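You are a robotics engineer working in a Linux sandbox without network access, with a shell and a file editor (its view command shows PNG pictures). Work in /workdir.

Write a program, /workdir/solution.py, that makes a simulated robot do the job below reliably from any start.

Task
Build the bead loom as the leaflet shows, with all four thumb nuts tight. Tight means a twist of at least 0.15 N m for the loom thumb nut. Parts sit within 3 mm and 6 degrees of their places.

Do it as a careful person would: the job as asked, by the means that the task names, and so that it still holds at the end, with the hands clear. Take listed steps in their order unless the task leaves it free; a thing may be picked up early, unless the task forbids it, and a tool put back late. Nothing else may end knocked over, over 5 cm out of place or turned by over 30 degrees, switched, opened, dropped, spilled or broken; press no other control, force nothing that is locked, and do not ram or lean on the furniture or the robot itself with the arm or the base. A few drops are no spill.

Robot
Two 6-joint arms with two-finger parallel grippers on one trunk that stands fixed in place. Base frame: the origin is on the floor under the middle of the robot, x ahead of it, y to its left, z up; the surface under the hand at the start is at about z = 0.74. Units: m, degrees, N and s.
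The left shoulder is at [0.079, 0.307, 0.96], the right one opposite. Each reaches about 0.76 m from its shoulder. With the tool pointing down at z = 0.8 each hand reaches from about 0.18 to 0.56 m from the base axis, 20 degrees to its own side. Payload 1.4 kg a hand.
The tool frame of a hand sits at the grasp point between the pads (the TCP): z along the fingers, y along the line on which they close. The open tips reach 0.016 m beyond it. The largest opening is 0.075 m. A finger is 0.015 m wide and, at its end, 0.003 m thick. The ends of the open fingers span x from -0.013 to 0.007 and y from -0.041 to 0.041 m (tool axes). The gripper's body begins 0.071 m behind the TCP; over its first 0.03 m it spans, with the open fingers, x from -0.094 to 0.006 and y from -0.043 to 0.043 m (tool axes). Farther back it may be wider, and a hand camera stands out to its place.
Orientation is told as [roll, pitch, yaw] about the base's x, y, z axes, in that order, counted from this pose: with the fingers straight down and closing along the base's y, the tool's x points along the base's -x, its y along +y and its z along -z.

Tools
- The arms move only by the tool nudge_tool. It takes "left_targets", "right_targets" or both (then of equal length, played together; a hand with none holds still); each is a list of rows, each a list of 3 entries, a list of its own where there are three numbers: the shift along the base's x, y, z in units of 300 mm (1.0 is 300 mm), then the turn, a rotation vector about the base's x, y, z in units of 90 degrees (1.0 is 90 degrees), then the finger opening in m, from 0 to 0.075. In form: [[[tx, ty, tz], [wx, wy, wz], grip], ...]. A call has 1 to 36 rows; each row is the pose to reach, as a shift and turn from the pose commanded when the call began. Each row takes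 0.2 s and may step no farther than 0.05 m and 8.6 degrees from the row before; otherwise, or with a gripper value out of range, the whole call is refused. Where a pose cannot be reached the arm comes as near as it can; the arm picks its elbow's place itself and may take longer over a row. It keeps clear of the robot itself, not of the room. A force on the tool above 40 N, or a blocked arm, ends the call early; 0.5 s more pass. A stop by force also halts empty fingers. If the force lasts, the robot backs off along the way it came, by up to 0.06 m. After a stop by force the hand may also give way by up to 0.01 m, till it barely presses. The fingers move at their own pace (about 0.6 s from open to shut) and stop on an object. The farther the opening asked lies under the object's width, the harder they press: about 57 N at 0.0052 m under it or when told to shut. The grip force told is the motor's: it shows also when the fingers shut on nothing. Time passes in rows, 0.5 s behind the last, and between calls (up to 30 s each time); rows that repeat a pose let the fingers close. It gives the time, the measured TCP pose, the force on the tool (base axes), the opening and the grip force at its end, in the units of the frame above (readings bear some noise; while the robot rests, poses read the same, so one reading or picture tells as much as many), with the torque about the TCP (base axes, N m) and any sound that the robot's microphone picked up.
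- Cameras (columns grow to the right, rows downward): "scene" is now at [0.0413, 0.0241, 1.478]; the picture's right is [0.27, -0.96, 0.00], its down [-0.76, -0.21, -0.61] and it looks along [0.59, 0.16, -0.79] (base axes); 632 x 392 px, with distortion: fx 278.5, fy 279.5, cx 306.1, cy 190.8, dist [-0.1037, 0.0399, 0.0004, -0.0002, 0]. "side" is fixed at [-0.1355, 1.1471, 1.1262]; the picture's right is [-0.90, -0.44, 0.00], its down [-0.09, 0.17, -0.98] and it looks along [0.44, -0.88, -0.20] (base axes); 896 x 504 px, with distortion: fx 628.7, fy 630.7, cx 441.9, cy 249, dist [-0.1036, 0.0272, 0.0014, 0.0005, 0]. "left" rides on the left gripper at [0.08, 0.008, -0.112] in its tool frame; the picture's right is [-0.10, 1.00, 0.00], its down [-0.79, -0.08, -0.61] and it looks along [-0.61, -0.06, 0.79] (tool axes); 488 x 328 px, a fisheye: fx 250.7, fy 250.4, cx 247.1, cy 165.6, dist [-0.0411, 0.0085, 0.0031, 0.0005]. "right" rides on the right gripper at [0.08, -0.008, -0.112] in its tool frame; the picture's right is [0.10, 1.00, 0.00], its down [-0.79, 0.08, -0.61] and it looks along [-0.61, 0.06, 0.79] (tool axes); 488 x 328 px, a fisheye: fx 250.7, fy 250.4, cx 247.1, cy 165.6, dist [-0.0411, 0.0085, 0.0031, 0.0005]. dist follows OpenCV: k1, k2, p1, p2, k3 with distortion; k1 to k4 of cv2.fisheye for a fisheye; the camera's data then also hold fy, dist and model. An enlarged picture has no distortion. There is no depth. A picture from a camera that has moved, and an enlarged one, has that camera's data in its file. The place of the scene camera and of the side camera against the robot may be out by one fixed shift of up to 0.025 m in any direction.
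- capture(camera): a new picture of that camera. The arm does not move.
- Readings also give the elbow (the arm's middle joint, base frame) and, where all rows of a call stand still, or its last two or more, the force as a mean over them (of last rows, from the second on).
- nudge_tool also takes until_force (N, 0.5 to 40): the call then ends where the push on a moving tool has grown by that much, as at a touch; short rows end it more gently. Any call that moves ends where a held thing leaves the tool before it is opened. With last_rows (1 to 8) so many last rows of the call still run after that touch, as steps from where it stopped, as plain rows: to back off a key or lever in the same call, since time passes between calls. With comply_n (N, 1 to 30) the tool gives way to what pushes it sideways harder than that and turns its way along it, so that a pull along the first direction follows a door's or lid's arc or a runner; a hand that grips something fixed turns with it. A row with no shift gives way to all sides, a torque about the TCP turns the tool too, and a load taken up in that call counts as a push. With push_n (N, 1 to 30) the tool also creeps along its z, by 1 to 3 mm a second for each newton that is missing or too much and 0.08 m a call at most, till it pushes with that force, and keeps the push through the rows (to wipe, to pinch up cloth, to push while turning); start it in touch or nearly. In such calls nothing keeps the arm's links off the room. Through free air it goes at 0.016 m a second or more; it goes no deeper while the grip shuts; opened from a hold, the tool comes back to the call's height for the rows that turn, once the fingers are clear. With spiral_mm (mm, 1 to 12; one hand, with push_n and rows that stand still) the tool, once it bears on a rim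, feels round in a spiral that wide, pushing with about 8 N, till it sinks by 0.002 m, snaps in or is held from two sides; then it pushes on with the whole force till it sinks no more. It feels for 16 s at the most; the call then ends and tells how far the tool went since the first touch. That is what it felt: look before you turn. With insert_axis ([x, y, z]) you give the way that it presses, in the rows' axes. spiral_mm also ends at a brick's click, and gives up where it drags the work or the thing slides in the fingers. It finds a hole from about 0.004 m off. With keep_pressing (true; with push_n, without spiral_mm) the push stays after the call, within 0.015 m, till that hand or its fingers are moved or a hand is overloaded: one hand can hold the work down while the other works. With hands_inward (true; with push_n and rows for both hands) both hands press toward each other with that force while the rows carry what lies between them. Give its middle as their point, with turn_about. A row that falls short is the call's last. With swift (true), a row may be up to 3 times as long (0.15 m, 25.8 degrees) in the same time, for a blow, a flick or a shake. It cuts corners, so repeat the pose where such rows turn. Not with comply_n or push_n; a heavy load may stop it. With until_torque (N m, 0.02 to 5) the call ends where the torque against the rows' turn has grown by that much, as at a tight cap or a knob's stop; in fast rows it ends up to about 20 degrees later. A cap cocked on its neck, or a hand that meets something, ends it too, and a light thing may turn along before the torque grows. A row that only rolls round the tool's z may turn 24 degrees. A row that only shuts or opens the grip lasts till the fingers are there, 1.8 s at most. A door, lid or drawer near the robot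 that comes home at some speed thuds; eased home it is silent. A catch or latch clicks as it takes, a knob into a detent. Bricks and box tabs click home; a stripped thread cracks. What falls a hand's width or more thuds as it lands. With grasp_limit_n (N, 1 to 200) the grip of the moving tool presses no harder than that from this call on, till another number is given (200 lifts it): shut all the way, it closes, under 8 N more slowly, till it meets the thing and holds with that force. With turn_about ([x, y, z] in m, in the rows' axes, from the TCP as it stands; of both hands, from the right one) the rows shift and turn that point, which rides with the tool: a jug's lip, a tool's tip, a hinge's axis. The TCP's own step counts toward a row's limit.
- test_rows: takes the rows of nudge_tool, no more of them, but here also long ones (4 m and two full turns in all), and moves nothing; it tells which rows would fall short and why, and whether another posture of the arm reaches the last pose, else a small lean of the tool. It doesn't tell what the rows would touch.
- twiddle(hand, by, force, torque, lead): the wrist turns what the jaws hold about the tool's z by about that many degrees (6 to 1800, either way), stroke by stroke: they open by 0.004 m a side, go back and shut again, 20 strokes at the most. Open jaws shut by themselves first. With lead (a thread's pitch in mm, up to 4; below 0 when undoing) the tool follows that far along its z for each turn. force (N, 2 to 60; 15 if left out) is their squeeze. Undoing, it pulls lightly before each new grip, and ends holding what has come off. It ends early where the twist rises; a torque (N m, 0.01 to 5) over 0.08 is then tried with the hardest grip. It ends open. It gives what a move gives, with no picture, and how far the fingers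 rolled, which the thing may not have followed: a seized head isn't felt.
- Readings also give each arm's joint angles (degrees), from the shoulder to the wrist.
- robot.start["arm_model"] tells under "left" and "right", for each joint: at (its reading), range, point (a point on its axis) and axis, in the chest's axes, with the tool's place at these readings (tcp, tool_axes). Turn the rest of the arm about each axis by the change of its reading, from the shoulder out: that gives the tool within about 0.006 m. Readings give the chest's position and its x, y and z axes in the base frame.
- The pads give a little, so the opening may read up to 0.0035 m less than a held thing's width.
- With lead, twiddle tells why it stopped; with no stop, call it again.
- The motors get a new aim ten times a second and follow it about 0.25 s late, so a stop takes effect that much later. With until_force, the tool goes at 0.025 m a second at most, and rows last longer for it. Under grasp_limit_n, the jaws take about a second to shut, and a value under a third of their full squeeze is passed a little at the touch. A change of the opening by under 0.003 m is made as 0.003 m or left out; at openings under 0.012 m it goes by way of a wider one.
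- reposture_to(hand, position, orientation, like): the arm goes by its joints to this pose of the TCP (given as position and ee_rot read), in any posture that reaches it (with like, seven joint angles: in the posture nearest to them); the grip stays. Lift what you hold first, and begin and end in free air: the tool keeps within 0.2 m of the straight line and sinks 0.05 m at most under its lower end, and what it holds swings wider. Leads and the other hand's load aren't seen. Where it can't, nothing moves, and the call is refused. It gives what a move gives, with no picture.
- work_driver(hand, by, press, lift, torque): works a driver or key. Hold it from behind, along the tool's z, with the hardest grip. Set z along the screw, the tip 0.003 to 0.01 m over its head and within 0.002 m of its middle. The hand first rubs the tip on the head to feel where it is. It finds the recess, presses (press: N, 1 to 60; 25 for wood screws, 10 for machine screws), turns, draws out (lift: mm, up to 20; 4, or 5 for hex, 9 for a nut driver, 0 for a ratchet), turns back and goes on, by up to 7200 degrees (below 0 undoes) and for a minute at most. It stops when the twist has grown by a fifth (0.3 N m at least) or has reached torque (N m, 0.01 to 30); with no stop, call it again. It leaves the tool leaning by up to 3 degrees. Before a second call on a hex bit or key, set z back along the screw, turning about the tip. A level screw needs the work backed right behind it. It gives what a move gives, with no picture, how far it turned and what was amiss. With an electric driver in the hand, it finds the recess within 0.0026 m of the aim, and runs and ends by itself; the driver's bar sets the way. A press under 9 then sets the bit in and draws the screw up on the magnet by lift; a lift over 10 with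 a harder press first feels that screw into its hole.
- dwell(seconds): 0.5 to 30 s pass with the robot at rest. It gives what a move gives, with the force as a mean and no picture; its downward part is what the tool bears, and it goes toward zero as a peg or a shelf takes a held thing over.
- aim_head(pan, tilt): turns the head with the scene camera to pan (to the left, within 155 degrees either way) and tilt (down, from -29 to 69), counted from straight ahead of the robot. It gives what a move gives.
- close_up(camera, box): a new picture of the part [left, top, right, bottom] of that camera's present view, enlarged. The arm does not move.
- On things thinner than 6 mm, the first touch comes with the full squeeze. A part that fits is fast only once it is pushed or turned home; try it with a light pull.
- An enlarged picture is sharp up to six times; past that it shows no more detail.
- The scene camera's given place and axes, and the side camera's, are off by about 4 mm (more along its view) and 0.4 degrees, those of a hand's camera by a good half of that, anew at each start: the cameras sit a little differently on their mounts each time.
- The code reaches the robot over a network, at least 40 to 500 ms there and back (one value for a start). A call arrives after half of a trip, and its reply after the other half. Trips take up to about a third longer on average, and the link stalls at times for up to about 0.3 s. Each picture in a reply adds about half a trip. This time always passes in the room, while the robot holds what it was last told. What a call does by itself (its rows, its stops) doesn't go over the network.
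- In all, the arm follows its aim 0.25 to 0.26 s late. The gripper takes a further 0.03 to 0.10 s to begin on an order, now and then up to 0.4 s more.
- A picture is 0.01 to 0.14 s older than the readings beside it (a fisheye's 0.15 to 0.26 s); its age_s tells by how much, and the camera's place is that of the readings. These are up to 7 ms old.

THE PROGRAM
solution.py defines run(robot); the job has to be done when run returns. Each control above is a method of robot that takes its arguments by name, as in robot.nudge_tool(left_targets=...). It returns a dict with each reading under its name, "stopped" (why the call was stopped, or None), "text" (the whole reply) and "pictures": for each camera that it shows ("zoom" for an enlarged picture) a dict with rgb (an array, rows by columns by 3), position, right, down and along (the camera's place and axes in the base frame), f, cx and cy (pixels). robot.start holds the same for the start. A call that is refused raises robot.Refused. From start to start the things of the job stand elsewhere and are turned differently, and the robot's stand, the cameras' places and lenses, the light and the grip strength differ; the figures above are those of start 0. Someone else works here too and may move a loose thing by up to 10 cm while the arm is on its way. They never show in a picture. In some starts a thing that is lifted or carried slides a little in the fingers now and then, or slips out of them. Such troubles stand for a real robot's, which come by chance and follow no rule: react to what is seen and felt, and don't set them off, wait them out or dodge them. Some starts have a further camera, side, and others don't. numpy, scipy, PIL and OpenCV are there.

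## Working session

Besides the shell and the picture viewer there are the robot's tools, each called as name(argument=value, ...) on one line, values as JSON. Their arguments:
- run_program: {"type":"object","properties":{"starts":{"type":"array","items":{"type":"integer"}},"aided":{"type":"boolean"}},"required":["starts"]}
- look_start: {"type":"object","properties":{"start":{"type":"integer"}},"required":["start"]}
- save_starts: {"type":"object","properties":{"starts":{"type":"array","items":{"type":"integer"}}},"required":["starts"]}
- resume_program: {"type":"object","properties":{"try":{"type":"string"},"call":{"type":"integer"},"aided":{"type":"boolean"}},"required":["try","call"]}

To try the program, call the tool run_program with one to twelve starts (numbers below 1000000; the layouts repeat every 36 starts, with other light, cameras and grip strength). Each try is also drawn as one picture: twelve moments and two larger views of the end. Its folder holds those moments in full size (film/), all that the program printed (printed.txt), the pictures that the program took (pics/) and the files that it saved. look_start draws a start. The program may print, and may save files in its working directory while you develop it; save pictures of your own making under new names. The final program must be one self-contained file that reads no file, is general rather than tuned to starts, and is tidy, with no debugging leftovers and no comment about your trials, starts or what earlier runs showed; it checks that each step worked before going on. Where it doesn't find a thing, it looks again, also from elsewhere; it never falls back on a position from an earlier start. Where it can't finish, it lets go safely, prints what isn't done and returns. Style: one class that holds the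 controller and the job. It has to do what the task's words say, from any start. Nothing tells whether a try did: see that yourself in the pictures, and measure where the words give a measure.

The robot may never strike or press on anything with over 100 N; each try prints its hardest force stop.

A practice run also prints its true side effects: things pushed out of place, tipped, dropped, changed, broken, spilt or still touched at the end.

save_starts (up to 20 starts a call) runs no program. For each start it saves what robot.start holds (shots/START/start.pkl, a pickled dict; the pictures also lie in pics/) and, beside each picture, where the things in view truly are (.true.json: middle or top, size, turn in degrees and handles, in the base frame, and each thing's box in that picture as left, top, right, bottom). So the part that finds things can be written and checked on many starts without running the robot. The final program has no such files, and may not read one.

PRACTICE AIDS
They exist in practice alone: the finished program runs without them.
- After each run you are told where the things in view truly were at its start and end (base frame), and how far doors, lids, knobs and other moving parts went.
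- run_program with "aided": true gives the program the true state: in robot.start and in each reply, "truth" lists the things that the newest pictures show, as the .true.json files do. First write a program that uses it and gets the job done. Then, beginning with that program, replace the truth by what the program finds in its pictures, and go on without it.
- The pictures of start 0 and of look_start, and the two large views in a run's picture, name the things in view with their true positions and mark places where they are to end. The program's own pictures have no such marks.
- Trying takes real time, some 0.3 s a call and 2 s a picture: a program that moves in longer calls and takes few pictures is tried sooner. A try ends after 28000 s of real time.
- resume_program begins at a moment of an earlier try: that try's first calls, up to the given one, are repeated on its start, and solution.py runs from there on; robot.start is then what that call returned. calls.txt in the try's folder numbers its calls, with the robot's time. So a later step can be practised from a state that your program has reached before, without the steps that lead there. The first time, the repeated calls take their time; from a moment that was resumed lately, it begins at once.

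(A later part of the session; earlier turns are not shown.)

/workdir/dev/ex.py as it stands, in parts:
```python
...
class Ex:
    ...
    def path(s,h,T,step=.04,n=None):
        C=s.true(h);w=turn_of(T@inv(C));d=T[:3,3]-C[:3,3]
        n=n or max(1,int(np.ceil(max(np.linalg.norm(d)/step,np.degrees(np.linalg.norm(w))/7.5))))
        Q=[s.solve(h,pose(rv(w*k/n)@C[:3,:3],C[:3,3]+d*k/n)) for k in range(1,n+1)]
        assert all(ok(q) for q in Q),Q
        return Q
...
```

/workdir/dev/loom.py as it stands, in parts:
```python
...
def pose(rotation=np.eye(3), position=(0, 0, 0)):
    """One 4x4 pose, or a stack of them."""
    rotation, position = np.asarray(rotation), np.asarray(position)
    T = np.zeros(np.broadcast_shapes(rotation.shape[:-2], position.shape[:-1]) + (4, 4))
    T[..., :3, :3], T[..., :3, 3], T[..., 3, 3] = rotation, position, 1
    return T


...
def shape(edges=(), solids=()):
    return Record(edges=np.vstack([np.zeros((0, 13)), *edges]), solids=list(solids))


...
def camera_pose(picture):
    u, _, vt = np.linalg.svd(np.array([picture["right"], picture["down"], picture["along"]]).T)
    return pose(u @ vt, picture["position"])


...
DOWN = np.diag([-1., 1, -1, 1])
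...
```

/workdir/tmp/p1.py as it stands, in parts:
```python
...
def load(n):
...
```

```bash
cd /workdir; cat dev/ex.py; cat solution.py; cat dev/dbg.py dev/data.py
```

```text
"""experiment controller (aided)"""
import pickle,time
from models import *
from kin import *
from PIL import Image
from scipy.optimize import least_squares
np.set_printoptions(precision=2,suppress=True,linewidth=200)
def diff(A,B): return np.r_[(A[:3,3]-B[:3,3])*1000,np.degrees(turn_of(A@inv(B)))]
def shift(T,d): return pose(T[:3,:3],T[:3,3]+d)
def tr(*p): return pose(None,np.array(p)*MM)
def finger_wires(w):
    A,B,C,D,E,F=(4.4,0,17),(-8.9,0,16.1),(-38.8,0,-30),(6.1,2.2,16.2),(6.1,7.2,-12),(6.2,18.85,-40);e=[]
    for s in (-1,1):
        for a,b in ((A,B),(B,C),(A,D),(D,E),(E,F)):
            a,b=[(np.array(q)+[0,w*500+.4,0])*[1,s,1] for q in (a,b)]
            e.append(line(a,b,(1,0,0),(0,0,-1),.6))
    return shape(e)
def hand_solids(w):
    y=w*500
    return [box((-100,12),(-60,60),(-130,-62))]+[solid([(x,s*(y+t),z) for x,z,ts in ((-10,17,(-.5,4)),(7.5,17,(-.5,4)),(7.5,-62,(-.5,28)),(-64,-62,(-.5,28))) for t in ts]) for s in (-1,1)]
def aimp(p,yaw=0,tilt=0): return pose(rz(yaw)@ry(-tilt)@DOWN,p)
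class Ex:
    def __init__(s,robot):
        s.robot=robot;s.r=robot.start;s.n=0;s.truth=s.r.get('truth');s.k=0
        s.lens=dict(s.r['pictures']) if s.r.get('pictures') else {}
        s.grip={h:.075 for h in SIDE};s.x={h:np.zeros(9) for h in SIDE};s.obs={h:[] for h in SIDE}
        if 'left' in s.lens:
            s.nom={h:inv(tool(s.r,h))@make_view(s.lens[h]).T for h in SIDE};s.mount=dict(s.nom);s.head=make_view(s.lens['scene']).T
    def save(s,f): pickle.dump({k:v for k,v in vars(s).items() if k not in ('robot','r')},open(f,'wb'))
    def load(s,f): vars(s).update(pickle.load(open(f,'rb')))
    def call(s,name,**kw):
        r=getattr(s.robot,name)(**kw);s.n+=1
        if 'left_position' in r: s.r=r
        if r.get('truth'): s.truth=r['truth']
        if r.get('stopped'): print('STOP',s.n,name,r['stopped'])
        return r
    def extra(s):
        return [l for l in s.r['text'].split('\n') if not l.startswith(('left_','right_','chest','head'))]
    def q(s,h): return ik(h,tool(s.r,h))
    def model(s,h,q,x=None):
        x=s.x[h] if x is None else x
        return shift(fk(h,q+x[:6]),x[6:9]*MM)
    def true(s,h): return s.model(h,s.q(h))
    def solve(s,h,T):
        q=ik(h,shift(T,-s.x[h][6:9]*MM));return None if q is None else q-s.x[h][:6]
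    def play(s,qs,grip=None,**kw):
        rows={}
        for h,Q in qs.items():
            C=tool(s.r,h)
            if grip is not None: s.grip[h]=grip
            rows[h]=[fk(h,q)if q is not None else C for q in Q],C
        n=len(Q)
        for i in range(0,n,36):
            a={}
            for h,(Ts,C) in rows.items():
                if i: C=Ts[i-1]
                a[h+'_targets']=[[list((T[:3,3]-C[:3,3])/.3),list(turn_of(T@inv(C))/(np.pi/2)),s.grip[h]] for T in Ts[i:i+36]]
            r=s.call('nudge_tool',**a,**kw)
            if r['stopped']: break
        return r
    def path(s,h,T,step=.04,n=None):
        C=s.true(h);w=turn_of(T@inv(C));d=T[:3,3]-C[:3,3]
        n=n or max(1,int(np.ceil(max(np.linalg.norm(d)/step,np.degrees(np.linalg.norm(w))/7.5))))
        Q=[s.solve(h,pose(rv(w*k/n)@C[:3,:3],C[:3,3]+d*k/n)) for k in range(1,n+1)]
        assert all(ok(q) for q in Q),Q
        return Q
    def line(s,h,T,grip=None,step=.04,hold=0,**kw):
        Q=s.path(h,T,step);return s.play({h:Q+Q[-1:]*hold},grip,**kw)
    def jmove(s,h,T,grip=None,hold=1):
        q0=s.q(h);q1=s.solve(h,T);assert ok(q1),q1
        for n in range(1,200):
            Q=[q0+(q1-q0)*k/n for k in range(n+1)];Ts=[fk(h,q) for q in Q]
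            if all(np.linalg.norm(a[:3,3]-b[:3,3])<.048 and np.linalg.norm(turn_of(a@inv(b)))<np.radians(8.3) for a,b in zip(Ts,Ts[1:])): break
        return s.play({h:Q[1:]+[q1]*hold},grip)
    def still(s,h,grip,n=1,**kw): return s.play({h:[None]*n},grip,**kw)
    def settle(s,h,T,tol=.4,n=5,verbose=False):
        for k in range(n):
            e=diff(T,s.true(h))
            if verbose: print('   settle',k,e)
            if np.linalg.norm(e[:3])<tol and np.linalg.norm(e[3:])<.4: break
            s.line(h,T)
    def look(s,h,P=None,box=None):
        if box is None:
            T=s.true(h)@s.mount[h] if h in SIDE else s.head if h=='scene' else make_view(s.lens[h]).T
            d=s.lens[h];c=apply(inv(T),P);x=c[:,:2]/c[:,2:];r=np.linalg.norm(x,axis=1,keepdims=True)
            if d['model']=='fisheye': x=x/r*np.arctan(r);r=np.arctan(r)
            u=x*(1+d['dist'][0]*r**2+d['dist'][1]*r**4)*d['f']+[d['cx'],d['cy']];H,W=d['rgb'].shape[:2]
            box=np.clip(np.r_[u.min(0),u.max(0)],0,[W,H,W,H])
        v=make_view(s.call('close_up',camera=h,box=[float(b) for b in box])['pictures']['zoom'])
        if h in SIDE:
            v.q=ik(h,v.T@inv(s.nom[h]));v.tool=s.model(h,v.q);v.T=v.tool@s.mount[h]
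            v.hand=placed(shape(solids=hand_solids(s.r[h+'_grip_width'])),v.tool).solids
        return v
    def show(s,v,items=(),others=(),tag=''):
        s.k+=1;Image.fromarray(draw(v,items,others)).save(f'v{s.k:03d}{tag}.png')
    def fingers(s,h):
        s.still(h,.04)
        v=s.look(h,box=[160,90,334,250]);v.T=s.nom[h]
        g=np.log(v.rgb.astype(np.float32)+20).mean(2);lo=np.percentile(g,15)
        v.tone=cv2.GaussianBlur(np.dstack([np.clip(g,lo+.25,lo+.8),0*g,0*g]).astype(np.float32),(0,0),.8)
        W=finger_wires(s.r[h+'_grip_width']);sp=[.003]*3+[.005]*3
        f=fit([v],W,np.eye(4),sp,start=4,T=slide(v,W,[np.eye(4)],30,scale=2)[0][1])
        s.mount[h]=inv(f.T)@s.nom[h];print('fingers',h,diff(f.T,np.eye(4)),round(f.score,2));s.show(v,[(W,f.T)])
    def find(s,v,sh,T,spread,reach=0,others=(),turns=(0,)):
        oth=list(others)+getattr(v,'hand',[]);c=[T]
        if reach: c+=[T for _,T in slide(v,sh,[moved(T,np.radians([0,0,0,a,b,g])) for a in turns for b in turns for g in turns],reach,oth,scale=2)[:3]]
        f=max((fit([v],sh,T,spread,oth,start=5,T=T1) for T1 in c),key=lambda r:r.gain)
        s.show(v,[(sh,f.T)],oth);return f
    def learn(s,h,v,f,Tw):
        s.obs[h].append((v.q,inv(v.tool)@f.T,Tw,inv(f.H)))
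        def res(x):
            out=[x/([1.2]*3+[4]*3+[3]*3)]
            for q,rel,Tw,C in s.obs[h]:
                L=np.linalg.cholesky(inv(C+np.diag(np.r_[[1e-3]*3,np.radians([.3]*3)]**2)))
                out.append(diff(s.model(h,q,x)@rel,Tw)*np.r_[[MM]*3,[np.pi/180]*3]@L)
            return np.concatenate(out)
        R=least_squares(res,s.x[h],loss='soft_l1');s.x[h]=R.x
        print('learn',h,round(f.score,2),'seen',diff(f.T,Tw),'x',R.x)
    def thing(s,name,near=None):
        c=[t for t in s.truth if t['name']==name]
        return c[0] if near is None else min(c,key=lambda t:np.linalg.norm(np.array(t['centre'][:2])-near[:2]))
    def base(s):
        t=s.thing('loom base');return pose(rz(t['yaw']),t['centre'][:2]+[t['foot_top_z'][0]])
    def park(s,h): s.jmove(h,aimp([.19,.50,1.0],45) if h=='left' else aimp([.22,-.45,1.0],-30))
    def calibrate(s,h):
        s.fingers(h);Tb=s.base();sh=build('base');sd=SIDE[h]
        for k,(dx,dy,z,yaw,tilt) in enumerate([(-.06,.08,.93,-25,15),(-.03,.14,.90,-80,0),(-.08,.0,.90,10,10),(-.07,.07,.88,-40,10)]):
            T=aimp([min(Tb[0,3]+dx,.5),Tb[1,3]+sd*dy,z],sd*yaw,tilt)
            s.jmove(h,T,grip=.075,hold=2);v=s.look(h,box=[90,0,400,170])
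            f=s.find(v,sh,Tb,[.02]*3+[.08]*3,40,turns=(-4,0,4) if k==0 else (0,))
            if f.score>.25: s.learn(h,v,f,Tb)
            else: print('bad',f.score)
        s.park(h)
    def part(s,kind,near):
        t=s.thing(dict(rail='side rail',block='bearing block',nut='loom thumb nut',roller='warp roller',comb='spring comb',dish='seed bead dish',spool='thread spool')[kind],np.array(near))
        return pose(rz(t['yaw']+90*(kind in('roller','comb'))),t['centre'][:2]+[t['centre'][2] if kind=='roller' else t['foot_top_z'][0]])
    def around(s,h,T,x=(-30,30),y=(-30,30),z=(0,20)):
        return s.look(h,apply(T,np.array([(a,b,c) for a in x for b in y for c in z])*MM))
    def pick(s,h,kind,T,G,opening,**kw):
        sh=build(kind);H=shift(T@G,[0,0,.045]);s.jmove(h,shift(H,[0,0,.07]),grip=opening);s.line(h,H,hold=1)
        v=s.look(h,box=[120,0,370,200]);f=s.find(v,sh,T,[.004,.004,.002,.015,.015,.05 if kind in('rail','block','comb','roller') else .001],20)
        print('pick sees',kind,round(f.score,2),diff(f.T,T));T=f.T
        s.line(h,T@G,step=.015);s.settle(h,T@G,1,2);print(' at',diff(s.true(h),T@G),s.r[h+'_wrist_force'])
        s.still(h,0.,**kw);print(' grip',s.r[h+'_grip_width'],s.r[h+'_grip_force'],s.r[h+'_wrist_force'])
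        s.held=inv(s.true(h))@T;s.held[1,3]=0
        s.line(h,shift(s.true(h),[0,0,.13]));print(' lifted',s.r[h+'_grip_width'],s.r[h+'_wrist_force'])
    def hover(s,h,kind,goal,world,Tb,up,box=[90,0,400,190]):
        sh=build(kind);H=shift(goal,[0,0,up])@inv(s.held)
        s.line(h,H,hold=1);v=s.look(h,box=box);P=v.tool@s.held
        f=s.find(v,sh,P,[.002,.002,.002,.02,.02,.02]);print('held',round(f.score,2),diff(f.T,P));s.held=inv(v.tool)@f.T
        g=s.find(v,world,Tb,[.003]*3+[.01]*3,15,placed(sh,f.T).solids);print('world',round(g.score,2),diff(g.T,Tb))
        return g.T
    def state(s,h,goal,tag=''):
        print(tag,'part',diff(s.true(h)@s.held,goal),'F',s.r[h+'_wrist_force'],s.r[h+'_moment'],s.r[h+'_grip_width'],[e for e in s.extra() if 'allow' not in e])
FR=np.array([.16,.33,.3,.25,.22,.22])
class Ex2(Ex):
    def sync(s,h,slack=1.3):
        q=s.q(h)
        if not hasattr(s,'aim'): s.aim={}
        s.aim[h]=q+np.clip(s.aim.get(h,q)-q,-slack*FR,slack*FR)
    def play(s,qs,grip=None,free=True,**kw):
        out={}
        for h,Q in qs.items():
            if h not in getattr(s,'aim',{}): s.sync(h)
            at=s.q(h);a=s.aim[h];A=[a];G=grip if isinstance(grip,list) else [s.grip[h] if grip is None else grip]*len(Q);s.grip[h]=G[-1]
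            for q in Q:
                if q is not None:
                    go=np.abs(q-at)>.06;a=np.where(go,q+FR*np.sign(q-at),np.clip(a,q-FR,q+FR));at=np.where(go,q,at)
                A.append(a)
            out[h]=A,G
        for i in range(0,len(Q),36):
            a={}
            for h,(A,G) in out.items():
                C=fk(h,A[i]);Ts=[fk(h,q) for q in A[i+1:i+37]];s.aim[h]=A[i+len(Ts)]
                a[h+'_targets']=[[list((T[:3,3]-C[:3,3])/.3),list(turn_of(T@inv(C))/(np.pi/2)),g] for T,g in zip(Ts,G[i:])]
            r=s.call('nudge_tool',**a,**kw)
            if r['stopped']:
                for h in qs: s.aim[h]=s.q(h)
                break
        return r
import sys
sys.path.insert(0,'/workdir/dev')
from ex import *
def run(robot):
    s=Ex2(robot);s.load('/workdir/runs/016_start0/state.pkl');s.n=170;h='left';goal=s.goal
    axis=s.axis;s.aim[h]=s.q(h)
    def yaw(): return np.degrees(np.arctan2(-s.true(h)[0,1],s.true(h)[1,1]))
    def rep(tag):
        s.call('capture',camera='scene')
        n=s.thing('loom thumb nut',goal[:3,3]);b=s.thing('loom base')
        print(tag,round(yaw(),1),'lag',(s.aim[h]-s.q(h))[3:],'F',s.r[h+'_wrist_force'],s.r[h+'_moment'],s.r[h+'_grip_width'],s.r[h+'_grip_force'],[e[:40] for e in s.extra() if 'allow' not in e],n['yaw'],b['centre'][:2],b['yaw'])
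    def at(yaw,tilt): return pose(rz(yaw)@ry(-tilt)@DOWN,axis+[0,0,-.009+.0015*tilt/20])@tr(0,0,-9)
    def arc(a,b,tilt,step,grip,**kw):
        n=int(np.ceil(abs(b-a)/step));Q=[s.solve(h,at(a+(b-a)*k/n,tilt)) for k in range(1,n+1)];assert all(ok(q) for q in Q)
        return s.play({h:Q},grip,**kw)
    rep('start')
    s.still(h,.032);arc(yaw(),20,20,8,.032);s.line(h,at(20,0));rep('open')
    s.still(h,0.,grasp_limit_n=200);rep('shut')
    a=20
    for k in range(22):
        arc(a,a-5,0,2.5,0.);a-=5;rep(str(a))
import sys;sys.path.insert(0,'/workdir/dev');sys.path.insert(0,'/workdir/tmp')
from loom import *
from PIL import Image
np.set_printoptions(precision=2,suppress=True,linewidth=200)
NAMES={'loom base':'base','side rail':'rail','bearing block':'block','loom thumb nut':'nut','warp roller':'roller','spring comb':'comb','seed bead dish':'dish','thread spool':'spool'}
def d6(A,B): return step_to(B,A)/spread(1,1)
def true_pose(t):
    k=NAMES[t['name']]
    return shifted(turn(Z,t['yaw']+90*(k in('roller','comb'))),t['centre'][:2]+[t['centre'][2] if k=='roller' else t['foot_top_z'][0]])
def draw(view,items,others=(),k=1,col=(0,255,0)):
    im=cv2.resize(view.rgb,None,fx=k,fy=k,interpolation=cv2.INTER_CUBIC)
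    for s,T in items:
        for u in visible_edges(view,s,T,others).pixels: cv2.circle(im,tuple(np.rint(((u+.5)*k-.5)*8).astype(int)),5,col,-1,cv2.LINE_AA,3)
    return im
def pview(p): return make_view(p['rgb'],p['f'],(p['cx'],p['cy']),camera_pose(p))
import pickle,glob
def survey(n):
    f=glob.glob(f'/workdir/runs/00[67]_start{n}/pics.pkl')[0]
    d=pickle.load(open(f,'rb'))
    return [p for t,p,r,tr in d if t=='scene'][0],[p for t,p,r,tr in d if t=='tile'],d[0][3],d[0][2]
ALL=[0,1,2,3,4,5,6,7,8,9,13,15,16,17,18,19]
```

View /workdir/tmp/c0.png

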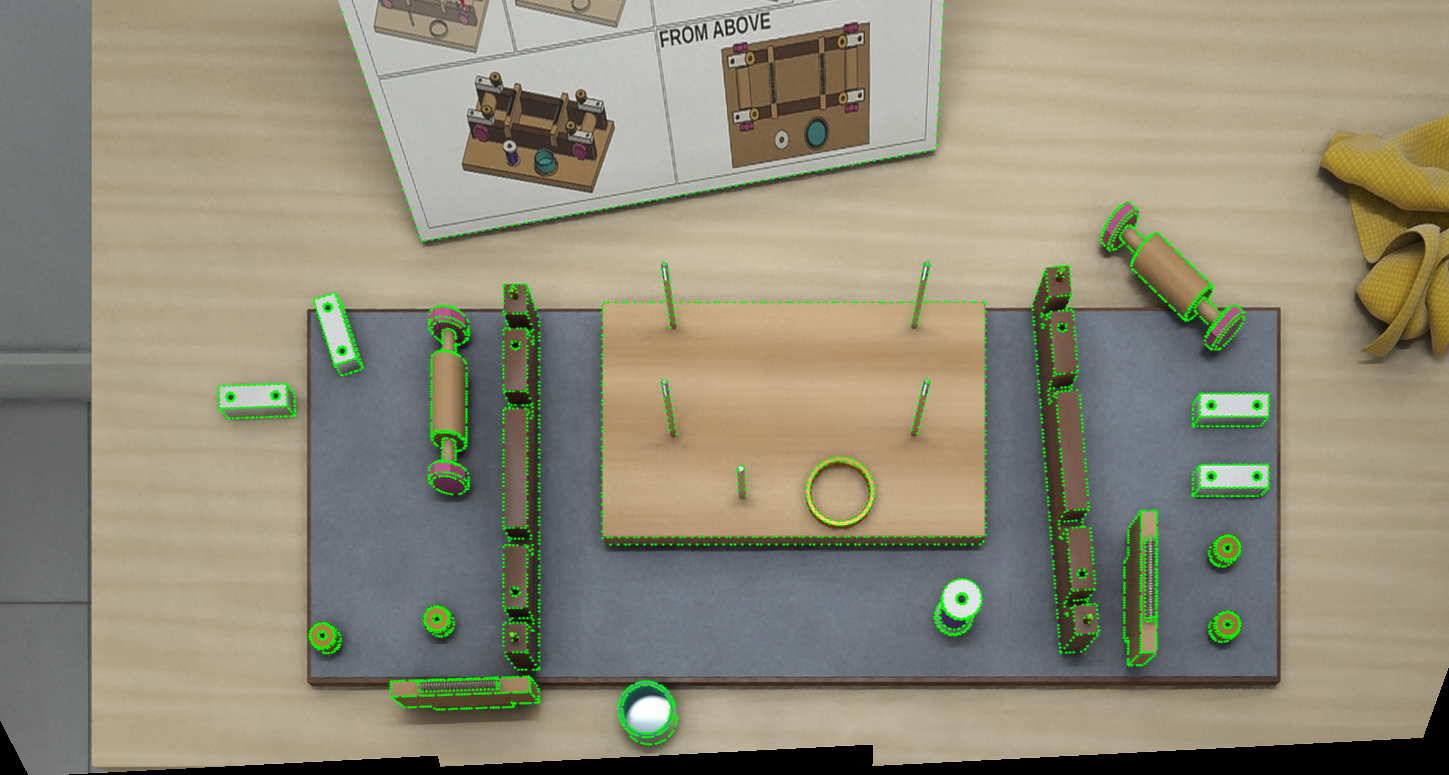

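```bash
cd /workdir; ls runs; ls runs/017_start0 runs/017_start0/pics | head -30; head -c 1500 runs/016_start0/calls.txt; python3 - <<'E'
import pickle
d=pickle.load(open('shots/0/start.pkl','rb'))
print(d.keys()); print(d['text'][:2500])
E
```

```text
002_start0
003_start0
004_start0
005_start0
006_start0
006_start1
006_start13
006_start16
006_start7
006_start9
007_start15
007_start17
007_start18
007_start19
007_start2
007_start3
007_start4
007_start5
007_start6
007_start8
008_start0
009_start0
009_start9
010_start0
011_start0
012_start0
013_start0
014_start0
015_start0
016_start0
017_start0
runs/017_start0:
calls.txt
film
film.png
pics
printed.txt
solution.py

runs/017_start0/pics:
212_scene.json
212_scene.png
213_scene.json
213_scene.png
217_scene.json
217_scene.png
219_scene.json
219_scene.png
221_scene.json
221_scene.png
223_scene.json
223_scene.png
225_scene.json
225_scene.png
227_scene.json
227_scene.png
229_scene.json
229_scene.png
231_scene.json
231_scene.png
233_scene.json
1 2.2 s nudge_tool
2 4.5 s nudge_tool
3 6.0 s aim_head
4 6.3 s capture
5 7.8 s nudge_tool
6 8.1 s close_up
7 13.2 s nudge_tool
8 13.5 s close_up
9 17.0 s nudge_tool
10 17.3 s close_up
11 21.3 s nudge_tool
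12 21.7 s close_up
13 25.0 s nudge_tool
14 25.3 s close_up
15 30.2 s nudge_tool
16 31.5 s nudge_tool
17 31.9 s close_up
18 36.1 s nudge_tool
19 36.4 s close_up
20 39.9 s nudge_tool
21 40.3 s close_up
22 44.4 s nudge_tool
23 44.8 s close_up
24 48.0 s nudge_tool
25 48.3 s close_up
26 52.6 s nudge_tool
27 53.0 s capture
28 57.5 s nudge_tool
29 61.2 s nudge_tool
30 63.1 s nudge_tool
31 64.2 s nudge_tool
32 65.8 s nudge_tool
33 66.2 s capture
34 68.0 s nudge_tool
35 68.4 s capture
36 70.3 s nudge_tool
37 70.6 s capture
38 72.9 s nudge_tool
39 73.2 s capture
40 75.1 s nudge_tool
41 76.4 s nudge_tool
42 78.0 s nudge_tool
43 81.8 s nudge_tool
44 85.4 s nudge_tool
45 85.8 s capture
46 89.5 s nudge_tool
47 91.0 s nudge_tool
48 91.4 s close_up
49 93.6 s nudge_tool
50 94.9 s nudge_tool
51 96.5 s nudge_tool
52 99.8 s nudge_tool
53 101.4 s nudge_tool
54 101.8 s close_up
55 103.8 s nudge_tool
56 104.2 s close_up
57 105.9 s nudge_tool
58 106.4 s close_up
59 108.4 s nudge_tool
60 110.5 s nudge_tool
61 112.7 s nudge_tool
62 114.4 s nudge_tool
63 114.8 s close_up
64 116.3 s nudge_tool
65 117.8 s nudge_tool
66 120.7 s nudge_tool
67 122.2 s nudge_tool
68 122.8 s close_up
69 125.0 s nudge_tool
70 126.0 s nudge_tool
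71 127.1 s nudge_tool
72 128.3 s nudge_tool
73 130.1 s nudge_tool
74 132.6 s nudgedict_keys(['stopped', 'text', 't', 'left_position', 'left_ee_rot', 'left_wrist_force', 'left_moment', 'left_grip_width', 'left_grip_force', 'left_joint angles', 'left_elbow', 'right_position', 'right_ee_rot', 'right_wrist_force', 'right_moment', 'right_grip_width', 'right_grip_force', 'right_joint angles', 'right_elbow', 'chest position', 'chest axes', 'head pan, tilt', 'pictures', 'arm_model'])
t: 0.0
left_position: [0.2955, 0.4091, 0.965]
left_ee_rot: [0.7, 0.2, 0.1]
left_wrist_force: [0.1, -0.2, 0.4]
left_moment: [0.0, -0.04, 0.01]
left_grip_width: 0.0749
left_grip_force: 0.1
left_joint angles: [-21.0, 6.1, 0.0, 101.6, 72.2, 90.7, -20.8]
left_elbow: [0.105, 0.317, 1.2232]
right_position: [0.3172, -0.235, 0.9701]
right_ee_rot: [0.4, -0.2, 0.1]
right_wrist_force: [0.3, 0.1, -0.3]
right_moment: [-0.02, -0.02, 0.0]
right_grip_width: 0.0749
right_grip_force: 0.1
right_joint angles: [12.1, 7.6, 0.0, 98.7, 73.4, 89.7, 12.0]
right_elbow: [0.114, -0.2879, 1.2222]
chest position: [-0.0002, 0.0001, 0.96]
chest axes: [[1.0, 0.0, 0.0], [0.0, 1.0, 0.0], [0.0, 0.0, 1.0]]
head pan, tilt: [15.4, 52.5]
```

```bash
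cd /workdir; python3 - <<'E'
import pickle,glob,numpy as np,sys
sys.path.insert(0,'dev')
from dbg import *
for f in sorted(glob.glob('shots/*/start.pkl'))[:9]:
    d=pickle.load(open(f,'rb'));P=d['pictures']
    T=pose(Rotation.from_euler('xyz',d['left_ee_rot'],degrees=True).as_matrix()@DOWN[:3,:3],d['left_position']);M=inv(T)@camera_pose(P['left'])
    print(f[6:8],[(c,P[c]['rgb'].shape[:2],round(P[c]['f']),round(P[c]['cx']),round(P[c]['cy']),P[c].get('model')) for c in ('scene','left')],M[:3,3]*1000,M[:3,2])
print(P['left'].keys())
d=pickle.load(open('runs/006_start0/pics.pkl','rb'))
print([(t,p['rgb'].shape[:2],round(p['f'])) for t,p,r,tr in d][:14])
E
sed -n 1,40p runs/016_start0/solution.py | cut -c1-260
```

```text
0/ [('scene', (392, 632), 278, 306, 191, 'radial'), ('left', (328, 488), 251, 247, 166, 'fisheye')] [  79.08    8.51 -112.63] [-0.61 -0.06  0.79]
1/ [('scene', (392, 632), 258, 306, 191, 'radial'), ('left', (328, 488), 251, 247, 166, 'fisheye')] [  80.19    8.31 -112.41] [-0.61 -0.06  0.79]
10 [('scene', (392, 632), 314, 306, 191, 'radial'), ('left', (328, 488), 251, 247, 166, 'fisheye')] [  78.58    7.72 -112.95] [-0.61 -0.06  0.79]
11 [('scene', (392, 632), 259, 306, 191, 'radial'), ('left', (328, 488), 251, 247, 166, 'fisheye')] [  79.67    8.75 -112.81] [-0.61 -0.06  0.79]
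12 [('scene', (392, 632), 282, 306, 191, 'radial'), ('left', (328, 488), 251, 247, 166, 'fisheye')] [  78.87    8.15 -112.46] [-0.61 -0.06  0.79]
13 [('scene', (392, 632), 289, 306, 191, 'radial'), ('left', (328, 488), 251, 247, 166, 'fisheye')] [  78.61    6.86 -112.3 ] [-0.61 -0.06  0.79]
14 [('scene', (392, 632), 270, 306, 191, 'radial'), ('left', (328, 488), 251, 247, 166, 'fisheye')] [  80.27    8.15 -112.37] [-0.61 -0.06  0.79]
15 [('scene', (392, 632), 328, 306, 191, 'radial'), ('left', (328, 488), 251, 247, 166, 'fisheye')] [  79.72    6.45 -112.05] [-0.61 -0.06  0.79]
16 [('scene', (392, 632), 348, 306, 191, 'radial'), ('left', (328, 488), 251, 247, 166, 'fisheye')] [  78.49    7.05 -112.45] [-0.61 -0.06  0.79]
dict_keys(['position', 'right', 'down', 'along', 'f', 'cx', 'cy', 'fy', 'dist', 'model', 'age_s', 'rgb'])
[('scene', (392, 632), 278), ('tile', (389, 632), 1007), ('tile', (389, 632), 1031), ('tile', (389, 632), 1019), ('tile', (389, 632), 1206), ('tile', (389, 632), 1259), ('tile', (389, 632), 1225), ('fing left', (488, 488), 640), ('fing left', (488, 488), 640), ('fing left', (488, 488), 640), ('kin left', (488, 488), 266), ('kin left', (488, 488), 266), ('kin left', (488, 488), 266), ('kin left', (488, 488), 266)]
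import sys
sys.path.insert(0,'/workdir/dev')
from ex import *
def run(robot):
    s=Ex2(robot);s.load('/workdir/runs/012_start0/state.pkl');s.n=101;h='left';goal=s.goal
    C=s.true(h);axis=C[:3,3].copy()-[0,0,.001]
    def rep(tag,truth=True):
        if truth: s.call('capture',camera='scene')
        n=s.thing('loom thumb nut',goal[:3,3]);b=s.thing('loom base')
        print(tag,'tool',(s.true(h)[:3,3]-axis)*1000,'lag',s.aim[h]-s.q(h),'F',s.r[h+'_wrist_force'],s.r[h+'_moment'],s.r[h+'_grip_width'],s.r[h+'_grip_force'],[e[:40] for e in s.extra() if 'allow' not in e],n['centre'],n['yaw'],b['centre'],b['yaw'])
    def at(yaw,tilt): return pose(rz(yaw)@ry(-tilt)@DOWN,axis+[0,0,-.009+.0015*tilt/20])@tr(0,0,-9)
    def arc(a,b,tilt,step,grip,**kw):
        n=int(np.ceil(abs(b-a)/step));Q=[s.solve(h,at(a+(b-a)*k/n,tilt)) for k in range(1,n+1)];assert all(ok(q) for q in Q)
        return s.play({h:Q},grip,swift=True,**kw)
    s.line(h,shift(C,[0,0,.006]));s.still(h,.032);s.line(h,shift(C,[0,0,.02]));s.sync(h,0);s.aim[h]=s.q(h)+FR*np.sign(s.q(h)-s.solve(h,C))
    s.line(h,at(-30,0));s.sync(h);hi,lo=65,-115
    arc(-30,hi,0,20,.032);s.sync(h)
    for k in range(16):
        tilt=0 if k<4 else 20
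        if k==4: s.line(h,at(hi,tilt))
        rep('   ready',False)
        s.still(h,0.,grasp_limit_n=15)
        arc(hi,lo,tilt,18 if k%2 else 12,0.,until_torque=.12);rep(f'stroke {k}')
        stop=s.r['stopped'];yaw=np.degrees(np.arctan2(-s.true(h)[0,1],s.true(h)[1,1]))
        if stop: print(yaw);break
        s.still(h,.032);axis[2]-=.0004;arc(yaw,hi,tilt,20,.032)
    s.axis=axis;s.save('state.pkl');print('calls',s.n)
```

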